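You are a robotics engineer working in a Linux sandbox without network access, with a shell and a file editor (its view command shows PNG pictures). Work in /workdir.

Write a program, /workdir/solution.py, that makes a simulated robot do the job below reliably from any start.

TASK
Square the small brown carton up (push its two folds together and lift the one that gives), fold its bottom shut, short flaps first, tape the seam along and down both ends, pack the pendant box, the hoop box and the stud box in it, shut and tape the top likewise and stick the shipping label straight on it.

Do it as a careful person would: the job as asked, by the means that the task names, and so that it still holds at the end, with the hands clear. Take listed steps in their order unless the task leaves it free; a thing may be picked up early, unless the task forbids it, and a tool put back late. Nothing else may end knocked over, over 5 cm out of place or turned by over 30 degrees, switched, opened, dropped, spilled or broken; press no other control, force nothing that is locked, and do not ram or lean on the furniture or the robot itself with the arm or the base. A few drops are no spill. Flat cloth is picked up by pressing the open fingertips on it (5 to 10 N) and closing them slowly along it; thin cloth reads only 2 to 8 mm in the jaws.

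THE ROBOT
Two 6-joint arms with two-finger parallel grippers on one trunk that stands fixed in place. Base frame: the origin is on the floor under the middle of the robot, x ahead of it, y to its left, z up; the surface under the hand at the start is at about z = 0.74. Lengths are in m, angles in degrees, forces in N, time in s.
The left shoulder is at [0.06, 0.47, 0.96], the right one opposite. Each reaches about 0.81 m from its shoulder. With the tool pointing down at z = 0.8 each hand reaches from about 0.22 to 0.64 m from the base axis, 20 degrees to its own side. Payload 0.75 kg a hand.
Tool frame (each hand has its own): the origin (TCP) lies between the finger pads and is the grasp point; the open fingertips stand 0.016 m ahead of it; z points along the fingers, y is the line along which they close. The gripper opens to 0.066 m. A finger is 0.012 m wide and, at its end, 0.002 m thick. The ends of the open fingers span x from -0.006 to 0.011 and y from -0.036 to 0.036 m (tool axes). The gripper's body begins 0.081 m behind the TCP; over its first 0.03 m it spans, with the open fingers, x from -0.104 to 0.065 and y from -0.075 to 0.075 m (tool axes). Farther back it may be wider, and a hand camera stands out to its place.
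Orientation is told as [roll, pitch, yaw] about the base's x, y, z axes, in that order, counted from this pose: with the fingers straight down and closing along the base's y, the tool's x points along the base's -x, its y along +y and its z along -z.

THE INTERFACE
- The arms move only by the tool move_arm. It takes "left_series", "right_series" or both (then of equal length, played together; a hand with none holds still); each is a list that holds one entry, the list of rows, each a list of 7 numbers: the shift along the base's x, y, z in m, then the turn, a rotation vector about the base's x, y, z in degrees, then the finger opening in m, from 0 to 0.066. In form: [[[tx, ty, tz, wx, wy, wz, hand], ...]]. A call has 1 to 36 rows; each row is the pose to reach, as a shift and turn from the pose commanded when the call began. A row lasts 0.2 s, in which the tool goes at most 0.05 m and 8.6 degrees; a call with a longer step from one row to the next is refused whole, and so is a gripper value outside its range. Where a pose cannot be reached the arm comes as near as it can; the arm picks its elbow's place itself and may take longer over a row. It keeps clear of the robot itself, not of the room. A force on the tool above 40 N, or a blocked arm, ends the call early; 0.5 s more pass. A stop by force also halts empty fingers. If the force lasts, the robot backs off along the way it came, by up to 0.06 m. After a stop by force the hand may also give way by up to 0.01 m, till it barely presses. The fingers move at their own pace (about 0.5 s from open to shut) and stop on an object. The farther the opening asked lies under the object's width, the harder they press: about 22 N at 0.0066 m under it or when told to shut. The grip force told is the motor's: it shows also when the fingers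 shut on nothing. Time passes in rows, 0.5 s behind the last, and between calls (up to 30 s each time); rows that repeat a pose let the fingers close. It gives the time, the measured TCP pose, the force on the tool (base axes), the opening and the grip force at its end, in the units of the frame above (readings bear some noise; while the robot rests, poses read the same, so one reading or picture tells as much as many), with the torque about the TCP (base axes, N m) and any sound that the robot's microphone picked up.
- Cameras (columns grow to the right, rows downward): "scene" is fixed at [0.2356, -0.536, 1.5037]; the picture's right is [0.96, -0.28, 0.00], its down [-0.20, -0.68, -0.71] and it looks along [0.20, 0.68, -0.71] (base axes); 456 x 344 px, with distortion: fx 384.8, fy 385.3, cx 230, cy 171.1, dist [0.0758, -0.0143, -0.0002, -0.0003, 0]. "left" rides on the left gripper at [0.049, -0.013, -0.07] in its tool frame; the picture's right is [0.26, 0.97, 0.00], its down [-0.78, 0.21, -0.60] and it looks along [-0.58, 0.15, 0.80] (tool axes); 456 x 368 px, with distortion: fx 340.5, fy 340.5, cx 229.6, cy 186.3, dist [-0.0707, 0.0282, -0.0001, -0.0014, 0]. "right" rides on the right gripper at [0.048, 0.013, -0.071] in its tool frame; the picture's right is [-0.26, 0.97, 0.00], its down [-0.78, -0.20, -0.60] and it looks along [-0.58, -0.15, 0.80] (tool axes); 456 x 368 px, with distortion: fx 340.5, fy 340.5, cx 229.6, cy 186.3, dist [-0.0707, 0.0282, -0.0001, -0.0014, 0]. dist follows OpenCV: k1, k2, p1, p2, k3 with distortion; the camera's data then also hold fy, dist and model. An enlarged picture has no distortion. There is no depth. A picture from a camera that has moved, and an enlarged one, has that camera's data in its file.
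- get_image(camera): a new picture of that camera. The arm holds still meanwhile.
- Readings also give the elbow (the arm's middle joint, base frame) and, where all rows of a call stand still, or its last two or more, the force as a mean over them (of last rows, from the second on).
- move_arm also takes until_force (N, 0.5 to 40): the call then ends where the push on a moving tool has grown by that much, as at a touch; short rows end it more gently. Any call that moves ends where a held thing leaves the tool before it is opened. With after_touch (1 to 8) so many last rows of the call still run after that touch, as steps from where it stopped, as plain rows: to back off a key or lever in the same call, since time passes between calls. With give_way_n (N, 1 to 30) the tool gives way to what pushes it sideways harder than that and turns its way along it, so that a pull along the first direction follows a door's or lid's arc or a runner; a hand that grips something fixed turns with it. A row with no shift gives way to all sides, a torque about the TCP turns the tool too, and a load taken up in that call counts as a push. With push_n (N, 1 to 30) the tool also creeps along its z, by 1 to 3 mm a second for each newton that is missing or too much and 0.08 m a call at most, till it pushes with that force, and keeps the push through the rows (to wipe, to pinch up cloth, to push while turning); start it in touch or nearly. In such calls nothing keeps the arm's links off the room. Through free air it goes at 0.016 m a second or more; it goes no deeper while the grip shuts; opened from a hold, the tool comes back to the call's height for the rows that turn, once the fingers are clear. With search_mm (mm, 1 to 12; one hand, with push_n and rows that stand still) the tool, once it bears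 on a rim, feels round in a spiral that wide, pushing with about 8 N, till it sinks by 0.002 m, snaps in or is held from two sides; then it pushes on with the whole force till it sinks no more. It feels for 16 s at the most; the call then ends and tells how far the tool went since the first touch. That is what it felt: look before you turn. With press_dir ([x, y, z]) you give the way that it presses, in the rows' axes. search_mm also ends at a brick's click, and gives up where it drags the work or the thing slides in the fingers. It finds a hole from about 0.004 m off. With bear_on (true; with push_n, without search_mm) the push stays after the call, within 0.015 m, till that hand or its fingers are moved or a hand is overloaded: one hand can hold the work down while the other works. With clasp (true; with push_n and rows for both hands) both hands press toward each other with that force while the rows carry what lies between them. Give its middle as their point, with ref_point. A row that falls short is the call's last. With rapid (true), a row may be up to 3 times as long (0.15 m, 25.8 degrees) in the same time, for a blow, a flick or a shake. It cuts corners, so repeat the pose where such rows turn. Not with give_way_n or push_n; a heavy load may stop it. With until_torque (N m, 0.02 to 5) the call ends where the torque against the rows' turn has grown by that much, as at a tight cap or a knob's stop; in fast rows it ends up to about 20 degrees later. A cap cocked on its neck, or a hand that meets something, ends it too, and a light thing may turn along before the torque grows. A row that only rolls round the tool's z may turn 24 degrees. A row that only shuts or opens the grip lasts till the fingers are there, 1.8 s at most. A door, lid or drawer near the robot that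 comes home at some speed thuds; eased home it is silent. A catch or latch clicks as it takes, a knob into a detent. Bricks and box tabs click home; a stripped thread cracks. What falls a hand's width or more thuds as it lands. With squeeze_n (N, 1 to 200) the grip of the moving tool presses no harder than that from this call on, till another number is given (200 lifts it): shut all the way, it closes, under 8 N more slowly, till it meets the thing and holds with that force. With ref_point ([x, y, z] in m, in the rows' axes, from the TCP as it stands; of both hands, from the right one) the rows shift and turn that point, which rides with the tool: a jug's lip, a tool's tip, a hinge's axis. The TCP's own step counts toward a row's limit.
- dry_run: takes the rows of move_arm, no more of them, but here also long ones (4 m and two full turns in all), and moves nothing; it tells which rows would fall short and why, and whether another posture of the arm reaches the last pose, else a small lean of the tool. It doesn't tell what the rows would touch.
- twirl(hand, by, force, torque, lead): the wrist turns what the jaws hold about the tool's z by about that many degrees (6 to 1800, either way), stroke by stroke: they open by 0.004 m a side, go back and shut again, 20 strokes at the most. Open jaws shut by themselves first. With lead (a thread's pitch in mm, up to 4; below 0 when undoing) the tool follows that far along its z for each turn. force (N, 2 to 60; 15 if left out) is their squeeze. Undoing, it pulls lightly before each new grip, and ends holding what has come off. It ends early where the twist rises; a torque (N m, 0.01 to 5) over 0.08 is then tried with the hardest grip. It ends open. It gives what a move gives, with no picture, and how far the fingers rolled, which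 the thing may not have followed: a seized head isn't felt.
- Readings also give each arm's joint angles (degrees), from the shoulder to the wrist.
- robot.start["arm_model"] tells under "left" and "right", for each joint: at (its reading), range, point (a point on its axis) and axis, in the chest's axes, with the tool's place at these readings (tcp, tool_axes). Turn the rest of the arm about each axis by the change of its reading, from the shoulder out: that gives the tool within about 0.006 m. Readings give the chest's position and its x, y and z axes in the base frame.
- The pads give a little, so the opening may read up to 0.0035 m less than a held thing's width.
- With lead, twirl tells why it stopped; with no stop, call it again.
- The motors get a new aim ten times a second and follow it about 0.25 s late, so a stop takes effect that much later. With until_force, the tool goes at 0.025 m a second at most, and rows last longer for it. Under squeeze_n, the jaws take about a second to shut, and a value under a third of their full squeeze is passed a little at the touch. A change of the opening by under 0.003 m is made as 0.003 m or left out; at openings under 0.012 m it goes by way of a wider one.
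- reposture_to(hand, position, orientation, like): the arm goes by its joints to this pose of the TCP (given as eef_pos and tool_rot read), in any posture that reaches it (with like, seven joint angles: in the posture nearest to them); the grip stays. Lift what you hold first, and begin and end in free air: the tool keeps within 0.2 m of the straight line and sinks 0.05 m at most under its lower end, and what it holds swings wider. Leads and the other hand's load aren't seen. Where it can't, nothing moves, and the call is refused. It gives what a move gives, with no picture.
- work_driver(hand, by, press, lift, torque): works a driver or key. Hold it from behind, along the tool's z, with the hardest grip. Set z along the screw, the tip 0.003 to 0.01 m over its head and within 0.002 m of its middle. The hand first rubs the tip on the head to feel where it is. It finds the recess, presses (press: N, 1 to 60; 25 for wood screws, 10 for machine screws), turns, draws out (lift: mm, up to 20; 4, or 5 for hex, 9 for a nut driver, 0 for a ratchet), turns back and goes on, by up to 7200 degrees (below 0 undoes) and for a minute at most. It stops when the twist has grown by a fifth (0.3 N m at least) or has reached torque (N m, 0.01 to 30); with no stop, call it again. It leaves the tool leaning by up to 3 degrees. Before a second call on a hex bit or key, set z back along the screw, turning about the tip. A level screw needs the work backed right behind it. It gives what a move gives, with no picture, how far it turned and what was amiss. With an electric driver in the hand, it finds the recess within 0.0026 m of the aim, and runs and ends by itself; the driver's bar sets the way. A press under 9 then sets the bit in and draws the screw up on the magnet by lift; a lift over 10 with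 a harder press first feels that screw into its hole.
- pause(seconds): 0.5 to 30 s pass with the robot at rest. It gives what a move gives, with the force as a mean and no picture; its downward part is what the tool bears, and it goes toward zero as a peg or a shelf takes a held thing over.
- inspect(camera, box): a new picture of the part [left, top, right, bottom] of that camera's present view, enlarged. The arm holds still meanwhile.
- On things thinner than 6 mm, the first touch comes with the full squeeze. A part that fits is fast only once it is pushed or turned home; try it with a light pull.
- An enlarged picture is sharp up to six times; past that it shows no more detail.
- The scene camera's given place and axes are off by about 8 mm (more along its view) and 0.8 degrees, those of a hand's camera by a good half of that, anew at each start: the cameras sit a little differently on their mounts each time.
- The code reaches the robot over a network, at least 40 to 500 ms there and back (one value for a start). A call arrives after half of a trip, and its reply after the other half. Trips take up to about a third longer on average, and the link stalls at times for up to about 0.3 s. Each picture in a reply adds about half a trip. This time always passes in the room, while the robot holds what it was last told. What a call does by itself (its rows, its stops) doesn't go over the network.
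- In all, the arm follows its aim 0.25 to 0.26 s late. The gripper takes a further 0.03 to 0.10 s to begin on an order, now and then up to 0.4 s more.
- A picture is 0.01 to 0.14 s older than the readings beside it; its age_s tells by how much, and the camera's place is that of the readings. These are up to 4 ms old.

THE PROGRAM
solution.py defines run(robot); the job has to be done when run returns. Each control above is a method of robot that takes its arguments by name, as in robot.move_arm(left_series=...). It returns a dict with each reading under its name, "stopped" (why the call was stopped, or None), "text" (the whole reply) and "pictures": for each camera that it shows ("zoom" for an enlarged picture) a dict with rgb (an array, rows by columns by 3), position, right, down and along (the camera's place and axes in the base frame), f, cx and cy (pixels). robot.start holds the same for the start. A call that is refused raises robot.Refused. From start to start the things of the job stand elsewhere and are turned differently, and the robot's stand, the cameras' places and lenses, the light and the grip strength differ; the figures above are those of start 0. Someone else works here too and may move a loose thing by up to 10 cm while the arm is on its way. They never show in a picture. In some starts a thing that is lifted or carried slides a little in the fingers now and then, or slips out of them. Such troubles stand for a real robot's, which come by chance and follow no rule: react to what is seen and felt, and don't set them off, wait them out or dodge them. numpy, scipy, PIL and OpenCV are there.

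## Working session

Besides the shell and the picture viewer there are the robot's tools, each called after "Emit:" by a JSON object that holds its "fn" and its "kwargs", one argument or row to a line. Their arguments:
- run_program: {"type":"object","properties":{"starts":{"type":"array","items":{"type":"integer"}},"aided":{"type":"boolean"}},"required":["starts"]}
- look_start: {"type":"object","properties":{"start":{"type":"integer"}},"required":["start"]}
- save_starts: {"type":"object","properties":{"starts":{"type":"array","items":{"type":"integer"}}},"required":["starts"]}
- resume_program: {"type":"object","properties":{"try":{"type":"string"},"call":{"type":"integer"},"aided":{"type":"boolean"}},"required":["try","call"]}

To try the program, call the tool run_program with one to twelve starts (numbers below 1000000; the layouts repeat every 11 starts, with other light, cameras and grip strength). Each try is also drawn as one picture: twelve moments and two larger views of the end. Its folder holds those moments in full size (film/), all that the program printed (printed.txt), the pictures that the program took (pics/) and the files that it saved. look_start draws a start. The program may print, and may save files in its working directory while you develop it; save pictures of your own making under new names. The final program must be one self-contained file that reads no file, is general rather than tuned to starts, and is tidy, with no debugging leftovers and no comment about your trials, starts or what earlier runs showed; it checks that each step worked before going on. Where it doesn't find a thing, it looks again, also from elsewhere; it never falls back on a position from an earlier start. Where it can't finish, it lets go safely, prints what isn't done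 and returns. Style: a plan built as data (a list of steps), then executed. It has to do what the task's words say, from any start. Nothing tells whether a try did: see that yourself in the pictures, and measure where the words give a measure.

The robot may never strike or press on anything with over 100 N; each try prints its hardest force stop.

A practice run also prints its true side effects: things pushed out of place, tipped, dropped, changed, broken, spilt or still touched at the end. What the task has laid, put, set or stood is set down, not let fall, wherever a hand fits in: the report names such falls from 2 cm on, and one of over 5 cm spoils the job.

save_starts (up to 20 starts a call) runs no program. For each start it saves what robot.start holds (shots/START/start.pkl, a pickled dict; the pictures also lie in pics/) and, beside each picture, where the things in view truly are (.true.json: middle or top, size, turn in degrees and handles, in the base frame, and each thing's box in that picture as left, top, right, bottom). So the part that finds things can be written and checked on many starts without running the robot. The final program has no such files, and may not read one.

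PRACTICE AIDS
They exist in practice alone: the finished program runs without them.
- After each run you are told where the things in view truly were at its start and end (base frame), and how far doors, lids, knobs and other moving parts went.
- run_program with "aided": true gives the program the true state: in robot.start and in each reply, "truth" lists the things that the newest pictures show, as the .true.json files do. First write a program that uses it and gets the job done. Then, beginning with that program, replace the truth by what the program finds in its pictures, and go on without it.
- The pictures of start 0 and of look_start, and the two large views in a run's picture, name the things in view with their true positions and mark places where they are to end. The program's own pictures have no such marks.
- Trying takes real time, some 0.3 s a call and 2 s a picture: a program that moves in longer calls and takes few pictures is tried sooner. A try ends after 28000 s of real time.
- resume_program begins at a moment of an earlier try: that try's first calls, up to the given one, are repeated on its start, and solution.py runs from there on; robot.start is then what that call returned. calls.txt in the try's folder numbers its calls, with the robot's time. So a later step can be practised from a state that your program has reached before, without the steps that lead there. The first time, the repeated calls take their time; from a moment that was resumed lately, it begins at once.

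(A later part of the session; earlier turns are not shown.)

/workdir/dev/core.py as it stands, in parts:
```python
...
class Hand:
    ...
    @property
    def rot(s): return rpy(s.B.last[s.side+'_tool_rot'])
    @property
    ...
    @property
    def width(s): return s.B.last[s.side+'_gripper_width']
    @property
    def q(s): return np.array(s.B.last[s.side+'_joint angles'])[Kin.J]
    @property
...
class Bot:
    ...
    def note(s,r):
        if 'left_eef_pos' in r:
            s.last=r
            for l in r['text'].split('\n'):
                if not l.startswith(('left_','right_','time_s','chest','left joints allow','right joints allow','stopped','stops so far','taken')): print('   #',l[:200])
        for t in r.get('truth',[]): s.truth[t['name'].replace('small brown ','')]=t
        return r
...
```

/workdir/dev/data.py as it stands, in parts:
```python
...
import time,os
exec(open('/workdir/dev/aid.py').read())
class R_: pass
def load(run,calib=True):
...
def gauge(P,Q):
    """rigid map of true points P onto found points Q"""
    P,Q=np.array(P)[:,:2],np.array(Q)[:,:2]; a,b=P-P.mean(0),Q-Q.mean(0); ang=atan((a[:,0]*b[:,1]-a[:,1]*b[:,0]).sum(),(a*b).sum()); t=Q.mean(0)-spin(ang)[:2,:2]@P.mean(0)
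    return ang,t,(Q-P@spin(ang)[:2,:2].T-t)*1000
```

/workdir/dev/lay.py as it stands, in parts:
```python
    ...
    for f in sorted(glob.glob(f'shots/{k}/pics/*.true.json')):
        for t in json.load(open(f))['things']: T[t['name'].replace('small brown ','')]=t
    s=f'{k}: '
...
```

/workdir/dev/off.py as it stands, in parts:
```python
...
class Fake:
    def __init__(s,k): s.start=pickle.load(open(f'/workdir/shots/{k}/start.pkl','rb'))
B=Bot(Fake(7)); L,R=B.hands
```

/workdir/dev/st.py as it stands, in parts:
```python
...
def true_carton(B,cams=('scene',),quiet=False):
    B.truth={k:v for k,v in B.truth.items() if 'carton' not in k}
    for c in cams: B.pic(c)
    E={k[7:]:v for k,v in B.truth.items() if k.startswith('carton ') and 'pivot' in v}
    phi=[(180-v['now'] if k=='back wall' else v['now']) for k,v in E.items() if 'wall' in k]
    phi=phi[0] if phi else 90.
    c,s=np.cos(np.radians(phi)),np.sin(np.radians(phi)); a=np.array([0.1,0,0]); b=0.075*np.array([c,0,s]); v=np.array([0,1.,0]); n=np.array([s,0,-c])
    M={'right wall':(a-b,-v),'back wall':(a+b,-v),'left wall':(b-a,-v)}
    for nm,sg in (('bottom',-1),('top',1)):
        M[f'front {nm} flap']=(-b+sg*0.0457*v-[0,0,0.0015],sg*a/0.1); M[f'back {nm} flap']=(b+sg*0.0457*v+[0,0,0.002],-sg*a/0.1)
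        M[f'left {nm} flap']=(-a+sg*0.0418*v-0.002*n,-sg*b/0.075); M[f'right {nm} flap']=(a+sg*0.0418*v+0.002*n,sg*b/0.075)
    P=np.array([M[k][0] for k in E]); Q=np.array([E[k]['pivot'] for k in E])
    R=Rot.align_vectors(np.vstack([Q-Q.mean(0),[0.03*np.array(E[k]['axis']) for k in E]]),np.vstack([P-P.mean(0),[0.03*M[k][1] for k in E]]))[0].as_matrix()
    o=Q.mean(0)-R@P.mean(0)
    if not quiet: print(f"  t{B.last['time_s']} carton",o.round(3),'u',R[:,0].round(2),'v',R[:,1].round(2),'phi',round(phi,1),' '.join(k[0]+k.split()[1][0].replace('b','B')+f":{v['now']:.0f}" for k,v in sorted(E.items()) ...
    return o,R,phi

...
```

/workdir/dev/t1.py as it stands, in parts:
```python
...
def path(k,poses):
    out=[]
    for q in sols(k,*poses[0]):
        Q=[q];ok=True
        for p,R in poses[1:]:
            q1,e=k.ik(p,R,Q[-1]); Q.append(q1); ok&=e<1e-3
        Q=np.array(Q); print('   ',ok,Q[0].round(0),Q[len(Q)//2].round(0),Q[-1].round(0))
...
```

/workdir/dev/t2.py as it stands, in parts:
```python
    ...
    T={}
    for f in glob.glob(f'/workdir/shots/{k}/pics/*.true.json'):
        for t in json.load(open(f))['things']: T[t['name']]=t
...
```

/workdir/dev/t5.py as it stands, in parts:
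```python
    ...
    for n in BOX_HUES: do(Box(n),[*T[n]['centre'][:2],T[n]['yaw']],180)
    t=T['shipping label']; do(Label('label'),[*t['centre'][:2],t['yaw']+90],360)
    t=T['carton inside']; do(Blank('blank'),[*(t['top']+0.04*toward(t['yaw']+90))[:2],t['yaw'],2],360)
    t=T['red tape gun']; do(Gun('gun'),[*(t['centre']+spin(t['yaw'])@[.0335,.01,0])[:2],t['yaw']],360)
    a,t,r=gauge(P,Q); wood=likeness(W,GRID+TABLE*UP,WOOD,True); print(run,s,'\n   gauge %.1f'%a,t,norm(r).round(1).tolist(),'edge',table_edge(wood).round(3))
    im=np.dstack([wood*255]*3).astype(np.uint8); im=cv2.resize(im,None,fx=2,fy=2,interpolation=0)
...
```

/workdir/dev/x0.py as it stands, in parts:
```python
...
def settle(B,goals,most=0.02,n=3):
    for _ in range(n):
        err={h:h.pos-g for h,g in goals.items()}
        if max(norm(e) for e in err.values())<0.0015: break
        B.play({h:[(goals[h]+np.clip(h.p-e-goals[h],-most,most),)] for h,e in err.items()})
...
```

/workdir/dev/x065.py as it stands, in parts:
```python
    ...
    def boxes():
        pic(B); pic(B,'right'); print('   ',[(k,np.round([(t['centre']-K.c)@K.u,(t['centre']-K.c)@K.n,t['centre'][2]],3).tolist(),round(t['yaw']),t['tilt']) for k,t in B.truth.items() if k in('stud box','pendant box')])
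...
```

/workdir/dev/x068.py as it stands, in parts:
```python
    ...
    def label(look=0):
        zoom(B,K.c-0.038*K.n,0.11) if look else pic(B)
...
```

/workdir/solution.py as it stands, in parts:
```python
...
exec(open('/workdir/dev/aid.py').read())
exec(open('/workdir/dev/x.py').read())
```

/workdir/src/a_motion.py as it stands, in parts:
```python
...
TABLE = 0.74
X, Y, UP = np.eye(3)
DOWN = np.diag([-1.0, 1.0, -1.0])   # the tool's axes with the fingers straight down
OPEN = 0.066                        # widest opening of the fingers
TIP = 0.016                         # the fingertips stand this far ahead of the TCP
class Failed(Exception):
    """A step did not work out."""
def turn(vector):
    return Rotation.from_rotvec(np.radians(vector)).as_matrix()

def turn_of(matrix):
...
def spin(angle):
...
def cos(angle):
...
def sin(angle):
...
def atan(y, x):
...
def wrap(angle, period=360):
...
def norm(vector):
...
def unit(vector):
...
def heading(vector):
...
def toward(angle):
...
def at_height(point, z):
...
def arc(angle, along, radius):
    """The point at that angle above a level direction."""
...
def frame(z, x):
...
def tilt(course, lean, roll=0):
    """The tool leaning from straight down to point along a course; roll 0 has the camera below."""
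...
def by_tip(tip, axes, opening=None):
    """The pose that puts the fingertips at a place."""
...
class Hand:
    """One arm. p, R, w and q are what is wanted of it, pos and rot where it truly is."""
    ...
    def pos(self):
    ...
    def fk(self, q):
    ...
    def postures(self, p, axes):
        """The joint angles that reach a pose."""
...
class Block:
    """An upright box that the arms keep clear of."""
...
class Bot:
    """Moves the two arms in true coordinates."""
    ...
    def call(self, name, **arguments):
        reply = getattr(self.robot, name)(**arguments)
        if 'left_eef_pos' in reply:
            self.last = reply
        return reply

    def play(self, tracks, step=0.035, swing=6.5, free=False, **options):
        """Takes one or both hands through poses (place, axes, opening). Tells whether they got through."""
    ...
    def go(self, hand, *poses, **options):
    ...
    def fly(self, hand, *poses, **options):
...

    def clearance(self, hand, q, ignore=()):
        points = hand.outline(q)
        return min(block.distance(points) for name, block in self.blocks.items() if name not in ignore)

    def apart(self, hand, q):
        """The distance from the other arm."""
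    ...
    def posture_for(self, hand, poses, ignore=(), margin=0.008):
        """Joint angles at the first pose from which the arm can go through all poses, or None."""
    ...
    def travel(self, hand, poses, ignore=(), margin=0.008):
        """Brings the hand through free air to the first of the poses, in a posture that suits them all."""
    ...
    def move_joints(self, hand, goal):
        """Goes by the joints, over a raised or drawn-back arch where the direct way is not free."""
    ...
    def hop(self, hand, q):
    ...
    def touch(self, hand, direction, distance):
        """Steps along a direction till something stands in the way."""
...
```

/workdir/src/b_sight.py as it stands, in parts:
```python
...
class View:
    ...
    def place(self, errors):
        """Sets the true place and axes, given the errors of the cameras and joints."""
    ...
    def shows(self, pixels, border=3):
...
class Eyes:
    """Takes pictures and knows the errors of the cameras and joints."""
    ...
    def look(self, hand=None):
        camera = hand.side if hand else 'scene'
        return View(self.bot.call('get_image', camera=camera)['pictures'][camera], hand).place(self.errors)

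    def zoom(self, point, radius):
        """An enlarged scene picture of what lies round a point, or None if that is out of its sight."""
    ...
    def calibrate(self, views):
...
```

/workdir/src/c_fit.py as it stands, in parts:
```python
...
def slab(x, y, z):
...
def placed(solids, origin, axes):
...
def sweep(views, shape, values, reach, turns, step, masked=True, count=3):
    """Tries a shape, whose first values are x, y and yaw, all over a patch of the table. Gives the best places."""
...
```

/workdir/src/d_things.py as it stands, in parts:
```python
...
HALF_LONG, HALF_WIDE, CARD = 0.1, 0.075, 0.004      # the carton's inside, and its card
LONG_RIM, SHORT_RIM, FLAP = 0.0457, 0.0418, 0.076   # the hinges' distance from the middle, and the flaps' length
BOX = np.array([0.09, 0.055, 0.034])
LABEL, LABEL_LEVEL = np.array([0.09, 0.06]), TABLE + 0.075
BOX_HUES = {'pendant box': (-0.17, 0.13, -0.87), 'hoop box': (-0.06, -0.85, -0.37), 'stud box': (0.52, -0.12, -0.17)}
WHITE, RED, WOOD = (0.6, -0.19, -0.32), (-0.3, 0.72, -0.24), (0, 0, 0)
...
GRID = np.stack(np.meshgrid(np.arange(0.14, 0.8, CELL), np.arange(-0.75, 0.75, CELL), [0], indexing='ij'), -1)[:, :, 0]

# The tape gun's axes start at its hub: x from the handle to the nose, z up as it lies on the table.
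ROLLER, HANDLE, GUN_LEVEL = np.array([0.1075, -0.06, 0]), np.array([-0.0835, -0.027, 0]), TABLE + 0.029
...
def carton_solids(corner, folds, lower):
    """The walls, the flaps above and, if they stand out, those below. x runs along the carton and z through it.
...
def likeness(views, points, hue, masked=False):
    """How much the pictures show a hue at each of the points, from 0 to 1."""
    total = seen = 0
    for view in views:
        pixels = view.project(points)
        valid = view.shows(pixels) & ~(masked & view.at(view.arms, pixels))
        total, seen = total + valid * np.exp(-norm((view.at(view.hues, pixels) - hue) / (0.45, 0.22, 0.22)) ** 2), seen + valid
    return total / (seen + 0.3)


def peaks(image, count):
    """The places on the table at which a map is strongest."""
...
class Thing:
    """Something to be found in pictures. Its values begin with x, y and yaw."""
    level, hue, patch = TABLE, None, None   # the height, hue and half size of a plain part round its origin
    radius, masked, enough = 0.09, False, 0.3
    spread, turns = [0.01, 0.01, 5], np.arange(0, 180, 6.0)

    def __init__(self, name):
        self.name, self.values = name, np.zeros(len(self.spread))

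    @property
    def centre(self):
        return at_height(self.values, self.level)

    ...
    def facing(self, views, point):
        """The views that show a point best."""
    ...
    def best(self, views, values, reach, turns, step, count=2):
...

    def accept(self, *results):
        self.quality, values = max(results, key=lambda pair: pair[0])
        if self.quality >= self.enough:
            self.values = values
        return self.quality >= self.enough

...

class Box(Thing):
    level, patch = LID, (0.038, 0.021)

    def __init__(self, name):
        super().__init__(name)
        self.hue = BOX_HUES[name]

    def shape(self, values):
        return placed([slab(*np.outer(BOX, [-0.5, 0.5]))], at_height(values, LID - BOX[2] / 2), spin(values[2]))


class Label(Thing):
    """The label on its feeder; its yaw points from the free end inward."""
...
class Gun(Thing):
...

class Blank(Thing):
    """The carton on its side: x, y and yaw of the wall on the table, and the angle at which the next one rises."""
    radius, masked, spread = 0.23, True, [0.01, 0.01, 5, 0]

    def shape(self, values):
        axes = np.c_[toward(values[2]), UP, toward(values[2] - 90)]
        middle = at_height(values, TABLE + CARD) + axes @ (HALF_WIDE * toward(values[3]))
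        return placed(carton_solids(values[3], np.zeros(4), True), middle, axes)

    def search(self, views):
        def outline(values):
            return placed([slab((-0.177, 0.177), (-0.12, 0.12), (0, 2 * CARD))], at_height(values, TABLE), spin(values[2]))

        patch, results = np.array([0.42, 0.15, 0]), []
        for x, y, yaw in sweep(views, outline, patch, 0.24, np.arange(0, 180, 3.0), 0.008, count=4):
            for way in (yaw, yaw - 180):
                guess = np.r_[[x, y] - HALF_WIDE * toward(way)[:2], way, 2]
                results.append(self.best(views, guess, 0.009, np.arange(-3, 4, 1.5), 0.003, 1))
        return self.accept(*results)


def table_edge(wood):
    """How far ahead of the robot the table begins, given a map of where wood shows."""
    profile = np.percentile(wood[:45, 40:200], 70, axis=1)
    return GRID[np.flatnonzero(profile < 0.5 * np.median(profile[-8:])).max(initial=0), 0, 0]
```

View /workdir/pics/m.png

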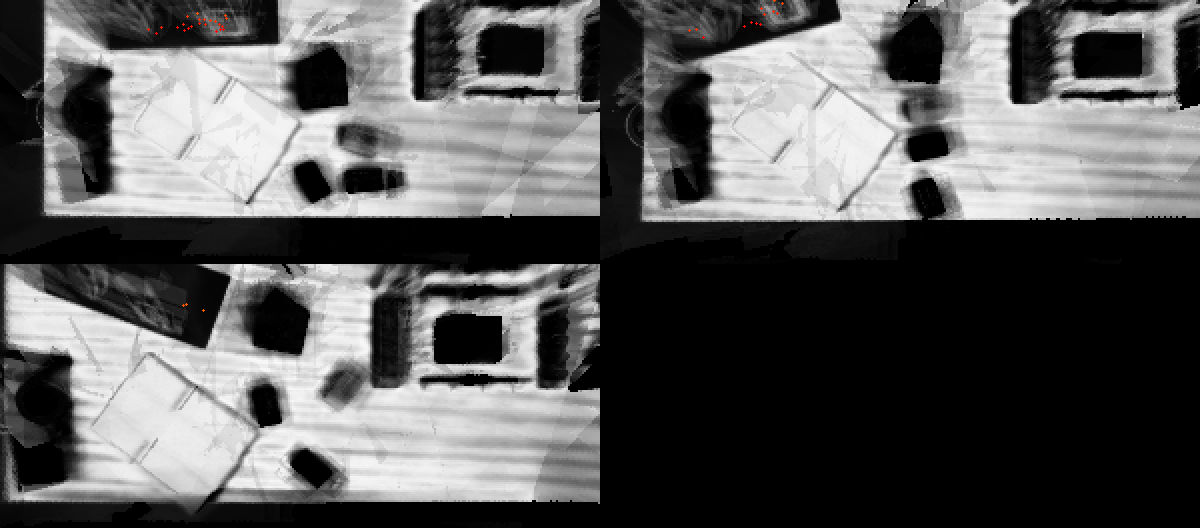

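```bash
cd /workdir; python3 - <<'E'
import re
s=open('src/d_things.py').read()
s=s.replace('''    radius, masked, enough = 0.09, False, 0.3
''','''    radius, masked, enough, sure = 0.09, False, 0.4, 0.6
''')
old=s[s.index("    def accept(self"):s.index("class Box(Thing)")]
new='''    def anywhere(self, views):
        places = peaks(likeness(views, GRID + self.level * UP, self.hue), 3)
        return [self.best(views, place, 0.024, self.turns, 0.004) for place in places]

    def update(self, views, known=True):
        """Seeks it near where it was, then farther off. Tells whether it was found."""
        results = [self.best(views, self.values, 0.021, np.arange(-9, 10, 3.0), 0.003)] if known else []
        if views and (not known or results[0][0] < self.sure):
            results += self.anywhere(views)
        self.quality, values = max(results, key=lambda pair: pair[0])
        if self.quality >= self.enough:
            self.values = values
        return self.quality >= self.enough


'''
s=s.replace(old,new)
old=s[s.index("class Blank(Thing)"):]
new='''class Blank(Thing):
    """The carton on its side: x, y and yaw of the wall on the table, and the angle at which the next one rises."""
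    radius, masked, enough, sure, spread = 0.23, True, 0.28, 0.4, [0.01, 0.01, 5, 3]

    @property
    def hinge(self):
        """The middle of the right edge of the wall on the table."""
        return self.centre + HALF_LONG * self.axes[:, 0] + CARD / 2 * UP

    def shape(self, values):
        axes = np.c_[toward(values[2]), UP, toward(values[2] - 90)]
        middle = at_height(values, TABLE + CARD) + axes @ (HALF_WIDE * toward(values[3]))
        return placed(carton_solids(values[3], np.zeros(4), True), middle, axes)

    def anywhere(self, views):
        if self.values[3] > 10:
            return [self.best(views, np.r_[self.values[:3], rise], 0.04, np.arange(-12, 13, 4.0), 0.005, 1)
                    for rise in self.values[3] + np.arange(-24, 25, 8)]

        def outline(values):
            return placed([slab((-0.177, 0.177), (-0.12, 0.12), (0, 2 * CARD))], at_height(values, TABLE), spin(values[2]))

        patch, results = np.array([0.42, 0.15, TABLE]), []
        for x, y, yaw in sweep(self.facing(views, patch), outline, patch * [1, 1, 0], 0.24, np.arange(0, 180, 3.0), 0.008):
            for way in (yaw, yaw - 180):
                guess = np.r_[[x, y] - HALF_WIDE * toward(way)[:2], way, 2]
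                results.append(self.best(views, guess, 0.009, np.arange(-3, 4, 1.5), 0.003, 1))
        return results


class Carton(Thing):
    """The carton on end: x, y and yaw, the angle of its corners, and how far the four upper flaps are folded."""
    radius, masked, enough, sure, spread = 0.17, True, 0.28, 0.42, [0.01, 0.01, 5, 4, 6, 6, 6, 6]
    legs = True     # the lower flaps are still open, and it stands on them

    @property
    def middle(self):
        return at_height(self.values, TABLE + LONG_RIM + (FLAP if self.legs else CARD / 2))

    @property
    def level(self):
        return self.middle[2] + SHORT_RIM

    @property
    def folds(self):
        return self.values[4:]

    def shape(self, values):
        return placed(carton_solids(values[3], values[4:], self.legs), at_height(values, self.middle[2]), spin(values[2]))

    def anywhere(self, views):
        return [self.best(views, self.values, 0.12, np.arange(-36, 37, 4.0), 0.006, 3)]


def table_edge(wood):
    """How far ahead of the robot the table begins, given a map of where wood shows."""
    profile = np.percentile(wood[:45, 40:200], 70, axis=1)
    return GRID[np.flatnonzero(profile < 0.5 * np.median(profile[-8:])).max(initial=0), 0, 0]


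def bare_up_to(wood, near, right, left):
    """How far ahead a strip of the table is bare."""
    x, y = GRID[:, 0, 0], GRID[0, :, 1]
    taken = (cv2.medianBlur(wood.astype(np.float32), 5)[:, (y > right) & (y < left)] < 0.25).sum(1) > 3
    return x[taken & (x > near)].min(initial=x[-1])
'''
s=s.replace(old,new)
open('src/d_things.py','w').write(s)
E
cat > src/e_job.py <<'E'


# ---------------------------------------------------------------- looking and reaching

PARK = np.array([0.0, -40, 135, 0, 75, 0])
# Postures from which the hand cameras see the table from many sides.
LOOKS = np.array([[82, -10, 138, -85, 57, -25], [28, 17, 82, 7, 76, -80], [25, 4, 96, 9, 57, -117],
                  [6, 17, 97, -108, -88, -146], [6, -2, 140, 101, 69, 16], [87, 28, 80, 110, -64, 41],
                  [86, 43, 61, 108, -93, 87], [85, -9, 139, 89, -64, 149], [51, 46, 37, 8, 86, 122],
                  [59, 36, 58, -3, 81, 78]], float)
SIGHT = unit([-0.43, 0, 0.89])      # the way in which a hand camera looks past the fingers


class Bench:
    """Knows where the things are, and gets the hands to them."""

    def __init__(self, robot):
        self.bot = Bot(robot)
        self.left, self.right = self.hands = self.bot.hands
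        self.eyes = Eyes(self.bot)
        self.boxes = {name: Box(name) for name in BOX_HUES}
        self.label, self.gun, self.blank, self.carton = Label('label'), Gun('tape gun'), Blank('carton'), Carton('carton')

    def park(self, *hands):
        for hand in hands or self.hands:
            if abs(hand.q - PARK).max() > 3:
                self.bot.move_joints(hand, PARK)

    def survey(self):
        """Looks at the table from many sides, which tells the errors of joints and cameras, and finds all things."""
        blocks = self.bot.blocks
        blocks.update(things=Block((0.6, 0), (0.9, 1.4), TABLE + 0.11), back=Block((0.85, 0), (0.56, 1.4), 1.1))
        for hand in self.hands:
            self.bot.hop(hand, hand.q - [0, 2, 0, 0, 0, 0])
        self.park()
        views = [self.eyes.zoom(np.array([x, y, LID]), 0.17) for x, y in ((.42, -.1), (.42, .15), (.42, .4), (.62, .2))]
        views = [view for view in views if view]
        for hand in self.hands:
            for q in LOOKS:
                self.bot.move_joints(hand, q)
                views.append(self.eyes.look(hand))
            self.park(hand)
        self.eyes.calibrate(views)
        for thing in (*self.boxes.values(), self.label, self.gun, self.blank):
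            if not thing.update(views, known=False):
                raise Failed(f'the {thing.name} is not to be seen')
            self.note(thing)
        self.gun_home = self.gun.values
        wood = likeness(views, GRID + TABLE * UP, WOOD, True)
        self.edge = table_edge(wood)
        del blocks['things'], blocks['back']
        blocks['leaflet'] = Block((bare_up_to(wood, 0.5, 0.25, 0.38) + 0.25, 0.45), (0.4, 0.7), 1.1)
        blocks['display'] = Block((bare_up_to(wood, 0.4, -0.65, -0.3) + 0.2, -0.65), (0.4, 0.6), 1.1)
        blocks['wall'] = Block((0.5, self.gun.values[1] + 0.35), (1, 0.4), 1.6)

    def note(self, thing):
        """Has the arms keep clear of a thing."""
        along, yaw = thing.axes[:, 0], thing.values[2]
        if isinstance(thing, Box):
            block = Block(thing.centre, BOX[:2], LID, yaw)
        elif thing is self.label:
            block = Block(thing.centre + 0.026 * along, (0.142, 0.12), LABEL_LEVEL, yaw)
        elif thing is self.gun:
            block = Block(thing.centre - 0.034 * along, (0.31, 0.13), thing.level, yaw)
        elif thing is self.blank:
            run, rise = 2 * HALF_WIDE * toward(thing.values[3])[:2]
            block = Block(thing.centre + run / 2 * along, (0.21 + abs(run), 0.24), TABLE + 2 * CARD + rise, yaw)
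        else:
            block = Block(thing.centre, (0.208, 0.158), thing.level + 0.008 + FLAP * cos(thing.folds.min()), yaw)
        self.bot.blocks[thing.name] = block

    def glance(self, thing):
        """Pictures of a thing from all cameras that face it."""
        views = [self.eyes.zoom(thing.centre, thing.radius)]
        for hand in self.hands:
            ray = (thing.centre - hand.pos) @ hand.rot - LENS * [1, hand.sign, 1]
            if 0.1 < norm(ray) < 0.6 and unit(ray) @ (LENS_AXES[:, 2] * [1, hand.sign, 1]) > cos(28):
                views.append(self.eyes.look(hand))
        return [view for view in views if view]

    def peer(self, hand, point, aside=0):
        """Holds a hand's camera over a place, if it can."""
        course = heading(point - hand.shoulder)
        for lean, distance, swing in itertools.product((0, 15, -15, 30), (0.28, 0.22), (aside, aside / 2, -20, 20)):
            axes = tilt(course + swing, lean)
            pose = point - axes @ (distance * SIGHT + LENS), axes, OPEN
            q = self.bot.posture_for(hand, [pose], margin=0.03)
            if q is not None and self.bot.apart(hand, q) > 0.1:
                self.bot.travel(hand, [pose])
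                return True
        return False

    def find(self, thing, free=None):
        """Looks where a thing is now. The free hands may move for a better view."""
        free, found = self.hands if free is None else free, thing.update(self.glance(thing))
        for aside in (0, 40, -40) if free else ():
            if found:
                break
            self.park(*free)
            views = [self.eyes.zoom(thing.centre, thing.radius + 0.1)]
            for hand in free:
                if self.peer(hand, thing.centre, aside):
                    views.append(self.eyes.look(hand))
                    self.park(hand)
            found = thing.update([view for view in views if view])
        if not found:
            raise Failed(f'the {thing.name} is not to be seen')
        self.note(thing)

    def choose(self, route, options, ignore=()):
        """The first option, a hand and what else a route takes, with which that hand can go the route."""
        return next((option for option in options if self.bot.posture_for(option[0], route(*option), ignore) is not None), None)

    def approach(self, thing, route, options, ignore=(), free=None):
        """Brings a hand to the start of a route at a thing and makes sure that the thing is still there."""
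        for _ in range(4):
            option = self.choose(route, options, (thing.name, *ignore))
            if option is None:
                break
            hand = option[0]
            self.bot.travel(hand, route(*option), (thing.name, *ignore))
            self.find(thing, free)
            poses = route(*option)
            if norm(poses[0][0] - hand.p) < 0.025 and norm(turn_of(poses[0][1] @ hand.R.T)) < 12:
                self.bot.fly(hand, poses[0])
                return hand, poses
        raise Failed(f'no hand gets at the {thing.name}')

    def drag(self, thing, hands, spot, top, shift, swing=0):
        """Presses the spread fingertips on a spot of a thing and draws it along the table."""
        def route(hand, roll, lean):
            axes = tilt(heading(thing.centre - hand.shoulder), lean) @ spin(roll)
            axes = frame(axes[:, 2], np.cross(spin(roll) @ thing.axes[:, 0], axes[:, 2]))
            tip = at_height(thing.centre + thing.axes @ spot, top + 0.003)
            return [by_tip(tip + 0.07 * UP, axes, OPEN), by_tip(tip, axes), by_tip(tip + shift, spin(swing) @ axes)]

        hand, (_, start, end) = self.approach(thing, route, [(h, r, 0) for h in hands for r in (0, 180)], ['table'])
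        self.bot.fly(hand, (start[0] + 0.012 * UP,))
        self.bot.go(hand, start, step=0.006)
        self.bot.go(hand, start, start, start, (end[0] + 0.004 * unit(shift + 1e-9), end[1]), step=0.012, swing=3, push_n=7)
        self.bot.shift(hand, 0.05 * UP, step=0.02)
        self.bot.hop(hand, hand.q - [0, 4, 0, 0, 0, 0])
        thing.values = thing.values + np.r_[shift[:2] + ((np.eye(3) - spin(swing)) @ thing.axes @ spot)[:2], swing,
                                            np.zeros(len(thing.values) - 3)]
        self.note(thing)
E
cat > src/f_boxes.py <<'E'


# ---------------------------------------------------------------- the boxes

BOX_GRIP = LID - 0.002      # the TCP's height on a box


class Boxes(Bench):
    def holds_box(self, hand):
        return BOX[1] - 0.008 < hand.width < BOX[1] + 0.005

    def take_box(self, hand, pose):
        self.bot.fly(hand, (pose[0] + 0.028 * UP,), step=0.02)
        self.bot.settle({hand: hand.p})
        self.bot.go(hand, pose, step=0.008)
        self.bot.grip(hand, 0)

    def move_box(self, box, goal, via):
        """Carries a box low over the table and sets it down lengthwise to the robot's side."""
        def route(hand, way, lean, roll, end):
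            axes = tilt(box.values[2] + way, lean, roll)
            grip, low = at_height(box.centre, BOX_GRIP), BOX_GRIP + 0.019
            return [(grip + 0.08 * UP, axes, OPEN), (grip, axes), (at_height(grip, low), axes),
                    (at_height(via, low), tilt(end, lean, roll)), (at_height(goal, low),), (at_height(goal, BOX_GRIP),)]

        def options(hand):
            return [(hand, way, lean, roll, end) for lean in (0, 15, 28) for roll in (0, 180) for way in (0, 180)
                    for end in (90, -90)]

        ignore = (*self.boxes, 'label', 'carton')
        for _ in range(6):
            if norm(box.centre - at_height(goal, LID)) < 0.02 and abs(wrap(box.values[2] - 90, 180)) < 15:
                return
            beside = box.centre + np.outer([-0.055, 0.055], box.axes[:, 1])
            if self.bot.blocks['label'].distance(beside) < 0.005:
                self.drag(box, (self.right, self.left), np.zeros(3), LID, -0.06 * self.label.axes[:, 0])
                continue
            hand, stop = self.right, goal
            if self.choose(route, options(hand), ignore) is None:
                self.park(self.right)
                hand, stop, kept = self.left, np.array([self.edge + 0.12, 0]), (goal, via)
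                goal = via = stop
            _, poses = self.approach(box, route, options(hand), ignore)
            self.take_box(hand, poses[1])
            if self.holds_box(hand):
                self.bot.go(hand, *poses[2:5], step=0.025)
            if self.holds_box(hand):
                self.bot.go(hand, (poses[5][0] - 0.002 * UP,), step=0.006)
                box.values = np.r_[stop, 90]
            self.bot.grip(hand, OPEN)
            self.bot.fly(hand, (hand.p + 0.08 * UP,))
            self.find(box)
            if hand is self.left:
                goal, via = kept
                self.park(hand)
        raise Failed(f'the {box.name} does not get out of the way')

    def clear_boxes(self):
        """Lines the boxes up at the right, to make room for the carton."""
        x = max(self.edge + 0.075, 0.29)
        via = np.array([x, -0.3])
        for y, box in zip((-0.6, -0.49, -0.38), sorted(self.boxes.values(), key=lambda box: norm(box.values[:2] - via))):
            self.move_box(box, np.array([x, y]), via)
        self.park()
E
cat > src/g_erect.py <<'E'


# ---------------------------------------------------------------- squaring the carton up

class Erecting(Bench):
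    def slide_blank(self):
        """Draws the flat carton to where both hands reach its folds."""
        blank, spot = self.blank, np.array([0.02, 0, 0])
        x = min(np.clip(self.edge + 0.115, 0.31, 0.35), self.label.tip[0] - 0.135)
        for _ in range(7):
            swing = wrap(-90 - blank.values[2])
            y = max(blank.values[1], 0.24) if abs(swing) > 15 else 0.04
            shift = at_height((x, y), TABLE) - blank.centre
            if abs(swing) < 5 and abs(shift[0]) < 0.012 and abs(shift[1]) < 0.02:
                return
            self.drag(blank, [self.left], spot, TABLE + 0.01, shift + (spin(swing) - np.eye(3)) @ blank.axes @ spot, swing)
            self.peer(self.left, blank.centre + 0.05 * blank.axes[:, 0])
            self.find(blank)
        raise Failed('the flat carton does not slide into place')

    def touch_table(self, hand, tip, axes):
        poses = [by_tip(at_height(tip, TABLE + z), axes, 0) for z in (0.08, 0.03, 0.014)]
        self.bot.travel(hand, poses, ['table', 'carton'])
        self.bot.fly(hand, poses[1])
        self.bot.go(hand, poses[2], step=0.008)
        if not self.bot.touch(hand, -UP, 0.036):
            raise Failed(f'the {hand.side} hand does not feel the table')

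    def feel(self, hand, direction, height):
        """Steps along at one height till the hand is held back."""
        for _ in range(14):
            self.bot.shift(hand, 0.005 * direction + 0.7 * (height - hand.pos[2]) * UP)
            if -hand.lag @ direction > 0.005:
                return
        raise Failed('the folds of the carton are not where they were seen')

    def lift_fold(self):
        """Pushes the folds together and lifts the right one, which gives."""
        bot, left, right, blank = self.bot, self.left, self.right, self.blank
        yaw, u = blank.values[2], blank.axes[:, 0]
        self.touch_table(left, blank.centre - 0.12 * u, tilt(yaw, 19, 180))
        self.touch_table(right, blank.centre + 0.27 * u, tilt(yaw + 180, 15))
        height = right.pos[2] + 0.005
        bot.go(right, (at_height(right.p, height),))
        self.feel(right, -u, height)
        hinge = right.pos + TIP * right.R[:, 2] - 0.015 * u - arc(2, u, 2 * HALF_WIDE)

        def at(rise):
            ease = np.clip((rise - 35) / 30, 0, 1) * (0.009 * u - 0.003 * UP)
            return by_tip(hinge + arc(rise, u, 2 * HALF_WIDE) + ease, tilt(yaw + 180, 15 + rise / 4))

        bot.go(right, *map(at, (10, 20, 30, 40, 50, 60, 70, 77)), step=0.01)
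        bot.go(right, *map(at, range(70, 29, -10)), step=0.02)
        bot.fly(right, (right.p + 0.07 * u + 0.02 * UP,))
        blank.values = np.r_[blank.values[:2] - 0.015 * u[:2], yaw, 30]
        self.find(blank, ())

    def overbend(self):
        """Takes the raised fold between the spread fingers and bends it well past square, since it springs back."""
        bot, left, right, blank = self.bot, self.left, self.right, self.blank
        yaw, u = blank.values[2], blank.axes[:, 0]

        def at(rise, up=0.0, lean=20.0):
            axes = tilt(yaw + 180, lean, 90)
            front = axes[:, 1] * -np.sign(axes[:, 1] @ u)
            return by_tip(hinge + arc(rise, u, 2 * HALF_WIDE) + up * UP - OPEN / 2 * front, axes, OPEN)

        hinge = blank.hinge - 0.03 * u + 0.006 * UP
        start = at(18)
        bot.fly(right, (start[0] + 0.03 * u + 0.07 * UP, *start[1:]), (start[0] + 0.04 * UP,))
        bot.go(right, start, step=0.012)
        self.feel(right, -u, start[0][2])
        hinge = hinge + right.p - start[0]
        bot.go(right, *[at(rise, 0.002) for rise in range(26, 51, 8)], at(60, 0.001), at(70, 0, 18), at(76, -0.003, 15),
               at(78, -0.008, 12), step=0.01)
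        bot.shift(left, 0.012 * UP - 0.02 * u, step=0.01)
        bot.fly(left, (left.p - 0.1 * u + 0.04 * UP,), (left.p - 0.15 * u + 0.15 * UP,))
        bot.go(right, *[at(rise, np.interp(rise, [100, 120], [-0.008, 0]), np.interp(rise, [80, 110, 136], [12, 10, 16]))
                        for rise in (90, 100, 110, 120, 130, 136)], step=0.01)
        bot.go(right, *[at(rise, 0.004, 14) for rise in range(126, 89, -10)], step=0.01)
        bot.fly(right, (right.p + 0.04 * u + 0.06 * UP,), (right.p + 0.2 * u + 0.08 * UP,))
        blank.values = np.r_[blank.values[:3], 80]
        self.note(blank)
        self.find(blank)
E
cat > src/y_plan.py <<'E'


# ---------------------------------------------------------------- the plan

class Job(Boxes, Erecting):
    pass


PLAN = [
    ('find the things', 'survey'),
    ('set the boxes aside', 'clear_boxes'),
    ('slide the flat carton into reach', 'slide_blank'),
    ('lift the fold that gives', 'lift_fold'),
    ('square the carton up', 'overbend'),
]
E
python3 - <<'E'
s=open('/workdir/src/a_motion.py').read()
s=s.replace('''    def clearance(self, hand, q, ignore=()):''','''    def settle(self, goals, most=0.02):
        """Aims beyond the goals till the hands are truly there."""
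        for _ in range(3):
            if max(norm(h.pos - goal) for h, goal in goals.items()) > 0.0015:
                self.play({h: [(goal + np.clip(h.p - h.pos, -most, most),)] for h, goal in goals.items()})

    def track(self, hand, poses, most=0.015, **options):
        """Goes from pose to pose, making up at each for what the hand fell short at the one before."""
        lead = np.zeros(3)
        for p, *rest in poses:
            self.go(hand, (p + lead, *rest), **options)
            lead = np.clip(lead - 0.8 * (hand.pos - p), -most, most)

    def clearance(self, hand, q, ignore=()):''')
open('/workdir/src/a_motion.py','w').write(s)
E
mkdir -p dev/old; mv dev/{aid,x,x0,fake,core,st,util,lib,stages,b_old,ba,t1,t2,t3,t4,t6,design,fitarm,fitk,kin,off}.py dev/old/
cat > dev/aid.py <<'E'
"""practice aids: truth, marks, logs"""
import pickle, sys, glob, os, time, traceback
import numpy as np
np.set_printoptions(precision=3,suppress=True,linewidth=190)
for f in sorted(glob.glob('/workdir/src/[a-y]_*.py')): exec(compile(open(f).read(),f,'exec'))
class Dev: n=0; truth={}; gauge=(0,np.zeros(3)); data=[]; job=None; use_truth=(); finds=0; keep=True; verbose=()
def to_kin(t):
    t=dict(t); M=spin(Dev.gauge[0])
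    for k in ('centre','top','pivot','handles'):
        if k in t: t[k]=np.array(t[k])@M.T+Dev.gauge[1]
    if 'axis' in t: t['axis']=M@t['axis']
    if 'yaw' in t: t['yaw']+=Dev.gauge[0]
    return t
def T_(name): return to_kin(Dev.truth[name])
_call=Bot.call
def call(s,name,**a):
    r=_call(s,name,**a); Dev.n+=1
    for t in r.get('truth') or []: Dev.truth[t['name'].replace('small brown ','')]=dict(t,n=Dev.n)
    for l in r['text'].split('\n'):
        if l and 'left_eef_pos' in r and not l.startswith(('left_','right_','time_s','chest','left joints allow','right joints allow','stopped: None','stops so far','taken')) and 'rip' not in l.split(): print('   #',Dev.n,l[:130])
    return r
Bot.call=call
Hand.__repr__=lambda s:f"{s.side[0]} {s.pos} lag {np.round(s.lag*1000).astype(int)} F {np.round(s.force).astype(int)} w {s.width:.4f}"
def carton_from(truth):
    E={k[7:]:v for k,v in truth.items() if k.startswith('carton ') and 'pivot' in v}
    phi=[(180-v['now'] if k=='back wall' else v['now']) for k,v in E.items() if 'wall' in k]
    phi=phi[0] if phi else 90.
    c,s=cos(phi),sin(phi); a=np.array([0.1,0,0]); b=0.075*np.array([c,0,s]); v=np.array([0,1.,0]); n=np.array([s,0,-c])
    M={'right wall':(a-b,-v),'back wall':(a+b,-v),'left wall':(b-a,-v)}
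    for nm,sg in (('bottom',-1),('top',1)):
        M[f'front {nm} flap']=(-b+sg*0.0457*v-[0,0,0.0015],sg*a/0.1); M[f'back {nm} flap']=(b+sg*0.0457*v+[0,0,0.002],-sg*a/0.1)
        M[f'left {nm} flap']=(-a+sg*0.0418*v-0.002*n,-sg*b/0.075); M[f'right {nm} flap']=(a+sg*0.0418*v+0.002*n,sg*b/0.075)
    P=np.array([M[k][0] for k in E]); Q=np.array([E[k]['pivot'] for k in E])
    R=Rotation.align_vectors(np.vstack([Q-Q.mean(0),[0.03*np.array(E[k]['axis']) for k in E]]),np.vstack([P-P.mean(0),[0.03*M[k][1] for k in E]]))[0].as_matrix()
    return Q.mean(0)-R@P.mean(0),R,phi,{k:v['now'] for k,v in E.items() if 'flap' in k}
def true_carton():
    n=max(v['n'] for k,v in Dev.truth.items() if k.startswith('carton') and 'pivot' in v)
    return carton_from({k:to_kin(v) for k,v in Dev.truth.items() if v['n']>=n-2})
def true_values(th):
    if isinstance(th,Box): t=T_(th.name); return np.r_[t['centre'][:2],th.values[2]+wrap(t['yaw']-th.values[2],180)]
    if isinstance(th,Label): t=T_('shipping label'); return np.r_[t['centre'][:2],t['yaw']+90]
    if isinstance(th,Gun): t=T_('red tape gun'); return np.r_[(t['centre']+spin(t['yaw'])@[.0335,.01,0])[:2],t['yaw']]
    o,R,phi,fl=true_carton()
    if isinstance(th,Blank): return np.r_[(o-R@(0.075*np.array([cos(phi),0,sin(phi)])))[:2],heading(R[:,0]),phi]
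    end='top' if R[2,1]>0 else 'bottom'; su=np.sign(R[:,0]@th.axes[:,0]); sn=np.sign(R[:,2]@np.cross(UP,su*R[:,0]))
    names=['left','right'][::int(su)]+['front','back'][::int(sn)]
    return np.r_[o[:2],heading(su*R[:,0]),phi if su*sn>0 else 180-phi,[fl.get(f'{k} {end} flap',np.nan) for k in names]]
def C(tag='',look=True):
    """prints the true state of the carton"""
    if 'FAKE' in globals(): return
    if look: Dev.job.bot.call('get_image',camera='scene')
    try: o,R,phi,fl=true_carton()
    except Exception: return print('  ',tag,'no truth')
    print(f"   {tag} c",o,f'yaw {heading(R[:,0]):.0f} uz {R[2,0]:.2f} vz {R[2,1]:.2f} nz {R[2,2]:.2f} phi {phi:.0f}',' '.join(f"{k[0]}{k.split()[1][0].replace('b','B')}:{v:.0f}" for k,v in sorted(fl.items()) if abs(v)>2.5))
def Z(point,radius):
    if 'FAKE' not in globals(): Dev.job.eyes.zoom(np.array(point),radius)
def flat(v): return {k:(x.side if k=='hand' and x else x) for k,x in v.__dict__.items() if k not in('tones','slopes','hues','arms')}
def watch(cls):
    inner=cls.update
    def update(th,views,*a,**k):
        before=dict(th.__dict__); t=time.process_time(); ok=inner(th,views,*a,**k)
        try: tv=true_values(th)
        except Exception: tv=None
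        Dev.finds+=1
        if Dev.keep and len(views)<10: pickle.dump(dict(cls=type(th).__name__,before=before,views=[flat(v) for v in views],true=tv,found=th.values),open(f'find_{Dev.finds:03d}.pkl','wb'))
        if len(views)<10:
            e='' if tv is None else np.round(np.r_[(th.values-tv)[:2]*1000,wrap((th.values-tv)[2:])]).astype(int).tolist()
            print(f"  f{Dev.finds} {th.name[:6]} {''.join(v.hand.side[0] if v.hand else 's' for v in views)} q{th.quality:.2f}{'' if ok else ' NOT FOUND'}",th.values[:2],np.round(th.values[2:]).astype(int).tolist(),'err',e,f'{time.process_time()-t:.0f}s')
        if type(th).__name__ in Dev.use_truth and tv is not None: th.values=np.where(np.isnan(tv),th.values,tv); return True
        return ok
    cls.update=update
if 'FAKE' not in globals(): watch(Thing)
KEYS=('command','way','sag','w','p','R','q','offset','load')
def freeze(x):
    if isinstance(x,(Thing,Block)): return ('obj',type(x).__name__,dict(x.__dict__))
    if isinstance(x,Hand): return ('hand',x.side)
    if isinstance(x,dict): return {k:freeze(v) for k,v in x.items()}
    return x
def thaw(x,job):
    if isinstance(x,tuple) and x and isinstance(x[0],str) and x[0]=='obj': o=object.__new__(globals()[x[1]]); o.__dict__.update(x[2]); return o
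    if isinstance(x,tuple) and x and isinstance(x[0],str) and x[0]=='hand': return getattr(job,x[1])
    if isinstance(x,dict): return {k:thaw(v,job) for k,v in x.items()}
    return x
def key(last): return '%.2f_%.4f_%.4f'%(last['time_s'],last['left_eef_pos'][0],last['right_eef_pos'][1])
def mark(job,k):
    B=job.bot; B.call('pause',seconds=0.5); print(f'== {k} {PLAN[k][1:]} done: call {Dev.n} t {B.last["time_s"]:.0f}')
    pickle.dump(dict(k=k,dev={a:getattr(Dev,a) for a in('n','truth','gauge','finds')},errors=job.eyes.errors,blocks=freeze(B.blocks),job=freeze({a:v for a,v in job.__dict__.items() if a not in('bot','eyes','hands','left','right')}),**{h.side:{a:getattr(h,a) for a in KEYS} for h in B.hands}),open(f'mark_{k:02d}_{key(B.last)}.pkl','wb'))
def restore(job,f):
    d=pickle.load(open(f,'rb')); d['dev']['n']+=Dev.n
    for a,v in d['dev'].items(): setattr(Dev,a,v)
    job.__dict__.update(thaw(d['job'],job)); job.bot.blocks=thaw(d['blocks'],job); job.eyes.errors=d['errors']; job.eyes.whole.place(d['errors'])
    for h in job.hands: h.__dict__.update(d[h.side])
    return d['k']+1
def set_gauge(job):
    th=[*job.boxes.values(),job.label,job.gun,job.blank]; P=np.array([true_values(t) for t in th[:5]]); Q=np.array([t.values[:2] for t in th[:5]]); P=P[:,:2]
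    a,b=P-P.mean(0),Q-Q.mean(0); ang=atan((a[:,0]*b[:,1]-a[:,1]*b[:,0]).sum(),(a*b).sum()); Dev.gauge=ang,np.r_[Q.mean(0)-spin(ang)[:2,:2]@P.mean(0),0]
    print('gauge %.1f'%ang,Dev.gauge[1],*[f'| {t.name[:4]} q{t.quality:.2f} {1000*norm((t.values-true_values(t))[:2]):.0f}mm {wrap((t.values-true_values(t))[2]):.0f}d' for t in th])
def run(robot):
    job=Dev.job=Job(robot); first=0
    if robot.start['time_s']>0 and 'FAKE' not in globals(): first=restore(job,sorted(glob.glob(f'/workdir/runs/*/mark_*_{key(robot.start)}.pkl'))[-1])
    for k in range(first,min(len(PLAN),UNTIL+1)):
        try: getattr(job,PLAN[k][1])(*PLAN[k][2:])
        except Exception as e:
            print('STOP',PLAN[k][1:],repr(e),*[f'{os.path.basename(f.filename)}:{f.lineno}' for f in traceback.extract_tb(e.__traceback__)[1:]]); C(); return
        if k==0:
            if Dev.truth: set_gauge(job)
            print('edge %.3f'%job.edge,'tip',job.label.tip[:2],'leaflet %.2f display %.2f'%(job.bot.blocks['leaflet'].centre[0]-.25,job.bot.blocks['display'].centre[0]-.2))
        mark(job,k)
UNTIL=99
E
cat > dev/x.py <<'E'
UNTIL=99
E
cat > dev/fake.py <<'E'
"""runs the plan against an ideal robot and a world that does as expected, to catch slips and reach errors: fake.py starts... [-u until]"""
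import sys,pickle,os,json,glob,copy
FAKE=True
exec(open('/workdir/dev/aid.py').read())
os.makedirs('/tmp/fk',exist_ok=True); os.chdir('/tmp/fk')
EDGES=[.245,.2,.29,.23,.2,.18,.265,.2,.2,.225,.2]
GUNS={0:(.48,.52),1:(.40,.50),2:(.46,.48),3:(.52,.53),4:(.40,.60),5:(.35,.49),6:(.44,.5),7:(.42,.5),8:(.41,.58),9:(.42,.57),10:(.35,.5)}
class Fake:
    class Refused(Exception): pass
    def __init__(s,k):
        s.start=pickle.load(open(f'/workdir/shots/{k}/start.pkl','rb')); s.B=Bot(s); s.S=dict(s.start); s.rows=0; s.calls=0; s.pics=0; s.T={}; s.k=k; s.low={}
        for f in sorted(glob.glob(f'/workdir/shots/{k}/pics/*.true.json')+glob.glob(f'/workdir/dev/truth{k}.json')):
            for t in json.load(open(f))['things']: s.T[t['name'].replace('small brown ','')]=t
        s.q={h.side:h.q_read for h in s.B.hands}; s.w={'left':.066,'right':.066}
        s.cmd={h.side:h.fk(s.q[h.side]) for h in s.B.hands}; s.start=s.reply()
    def reply(s,**k):
        r=dict(s.S,stopped=None,text='',**k)
        for h in s.B.hands:
            p,A=h.fk(s.q[h.side]); r[h.side+'_eef_pos']=list(p); r[h.side+'_tool_rot']=list(Rotation.from_matrix(A@DOWN).as_euler('xyz',True))
            r[h.side+'_joint angles']=list(np.insert(s.q[h.side],2,0)); r[h.side+'_gripper_width']=s.w[h.side]
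        return r
    def check(s):
        J=Dev.job; f=[x for x in traceback.extract_stack() if '/src/' in x.filename and '/a_' not in x.filename]; where=f'{f[-1].name}:{f[-1].lineno}' if f else ''
        O=[h.outline(s.q[h.side]) for h in J.hands]
        for h,o in zip(J.hands,O):
            for n,b in J.bot.blocks.items():
                if n in('things','back','carton'): continue
                d=b.distance(o[3:])
                if d<0.004: k=(where,h.side[0],n); s.low[k]=min(s.low.get(k,1),d)
        d=norm(O[0][:,None]-O[1]).min()
        if d<0.03: k=(where,'arms'); s.low[k]=min(s.low.get(k,1),d)
    def move_arm(s,**a):
        s.calls+=1; H=[h for h in s.B.hands if h.side+'_series' in a]; n=len(a[H[0].side+'_series'][0]); assert n<=36; c0=dict(s.cmd)
        for i in range(n):
            for h in H:
                r=a[h.side+'_series'][0][i]; p0,A0=c0[h.side]; pose=p0+r[:3],turn(r[3:6])@A0; qs=h.postures(*pose)
                if qs:
                    q=min(qs,key=lambda q:abs(q-s.q[h.side]).max())
                    if abs(q-s.q[h.side]).max()>30: print('   ! jump',h.side,s.q[h.side].round(),q.round())
                    s.q[h.side]=q
                else: print('   ! no ik',h.side,pose[0])
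                s.cmd[h.side]=pose; s.w[h.side]=r[6]
            s.check()
        s.rows+=n; return s.reply()
    def reposture_to(s,hand,position,orientation,like):
        s.calls+=1; h=s.B.hands[hand=='right']
        for q in np.linspace(s.q[hand],np.delete(like,2),5)[1:]: s.q[hand]=q; s.check()
        s.cmd[hand]=h.fk(s.q[hand]); return s.reply()
    def pause(s,seconds): return s.reply()
    def get_image(s,camera): s.pics+=1; return {'text':'','pictures':{camera:s.S['pictures'][camera]}}
    def inspect(s,camera,box): r=s.get_image(camera); r['pictures']={'zoom':r['pictures'][camera]}; return r
def update(th,views,known=True):
    th.quality=1; T=F.T
    if known: return True
    if isinstance(th,Box): th.values=np.r_[T[th.name]['centre'][:2],T[th.name]['yaw']]
    if isinstance(th,Label): t=T['shipping label']; th.values=np.r_[t['centre'][:2],t['yaw']+90]
    if isinstance(th,Gun): t=T.get('red tape gun') or dict(centre=(*GUNS[F.k],0),yaw=10); th.values=np.r_[(t['centre']+spin(t['yaw'])@[.0335,.01,0])[:2],t['yaw']]
    if isinstance(th,Blank): t=T['carton inside']; th.values=np.r_[(t['top']+0.04*toward(t['yaw']+90))[:2],t['yaw'],2]
    return True
Thing.update=update; Eyes.calibrate=lambda s,v:None; likeness=lambda *a:0; table_edge=lambda w:EDGES[F.k]; bare_up_to=lambda w,n,*a:{0.5:0.62,0.4:max(.44,EDGES[F.k]+.24)}[n]
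Bot.touch=lambda s,h,d,x:s.shift(h,0.012*d); Job.feel=lambda s,h,d,z:s.bot.shift(h,0.03*d); Job.holds_box=lambda s,h:True
exec(open('/workdir/dev/fakes.py').read())
def mark(job,k):
    if F.low: print('  ',PLAN[k][1],{' '.join(a):round(1000*v) for a,v in F.low.items()})
    F.low={}
exec(open('/workdir/dev/x.py').read())
for k in sys.argv[1:]:
    t=time.time(); print('--',k,end=' '); F=Fake(int(k)); run(F); print('   calls',F.calls,'rows',F.rows,'pics',F.pics,'%.0fs'%(time.time()-t))
E
touch dev/fakes.py; python3 dev/fake.py 0 1 2 3 4 5 6 7 8 9 10 2>&1 | cut -c1-330
```

```text
-- 0 edge 0.245 tip [ 0.491 -0.066] leaflet 0.62 display 0.49
   calls 140 rows 314 pics 45 1s
-- 1 edge 0.200 tip [ 0.492 -0.114] leaflet 0.62 display 0.44
   calls 131 rows 287 pics 42 1s
-- 2 edge 0.290 tip [ 0.574 -0.08 ] leaflet 0.62 display 0.53
STOP ('clear_boxes',) Failed('no hand gets at the stud box') f_boxes.py:63 f_boxes.py:36 e_job.py:137 e_job.py:127
   calls 66 rows 45 pics 28 1s
-- 3 edge 0.230 tip [ 0.564 -0.036] leaflet 0.62 display 0.47
STOP ('clear_boxes',) Failed('no hand gets at the stud box') f_boxes.py:63 f_boxes.py:36 e_job.py:137 e_job.py:127
   calls 80 rows 96 pics 31 1s
-- 4 edge 0.200 tip [0.55  0.062] leaflet 0.62 display 0.44
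   calls 159 rows 353 pics 50 1s
-- 5 edge 0.180 tip [ 0.468 -0.05 ] leaflet 0.62 display 0.44
   calls 151 rows 317 pics 46 1s
-- 6 edge 0.265 tip [ 0.579 -0.072] leaflet 0.62 display 0.51
   calls 135 rows 306 pics 43 1s
-- 7 edge 0.200 tip [ 0.518 -0.05 ] leaflet 0.62 display 0.44
   calls 152 rows 326 pics 45 1s
-- 8 edge 0.200 tip [0.536 0.04 ] leaflet 0.62 display 0.44
   calls 151 rows 335 pics 45 1s
-- 9 edge 0.225 tip [0.613 0.084] leaflet 0.62 display 0.47
   calls 135 rows 302 pics 40 1s
-- 10 edge 0.200 tip [ 0.527 -0.006] leaflet 0.62 display 0.44
   calls 142 rows 336 pics 45 1s
```

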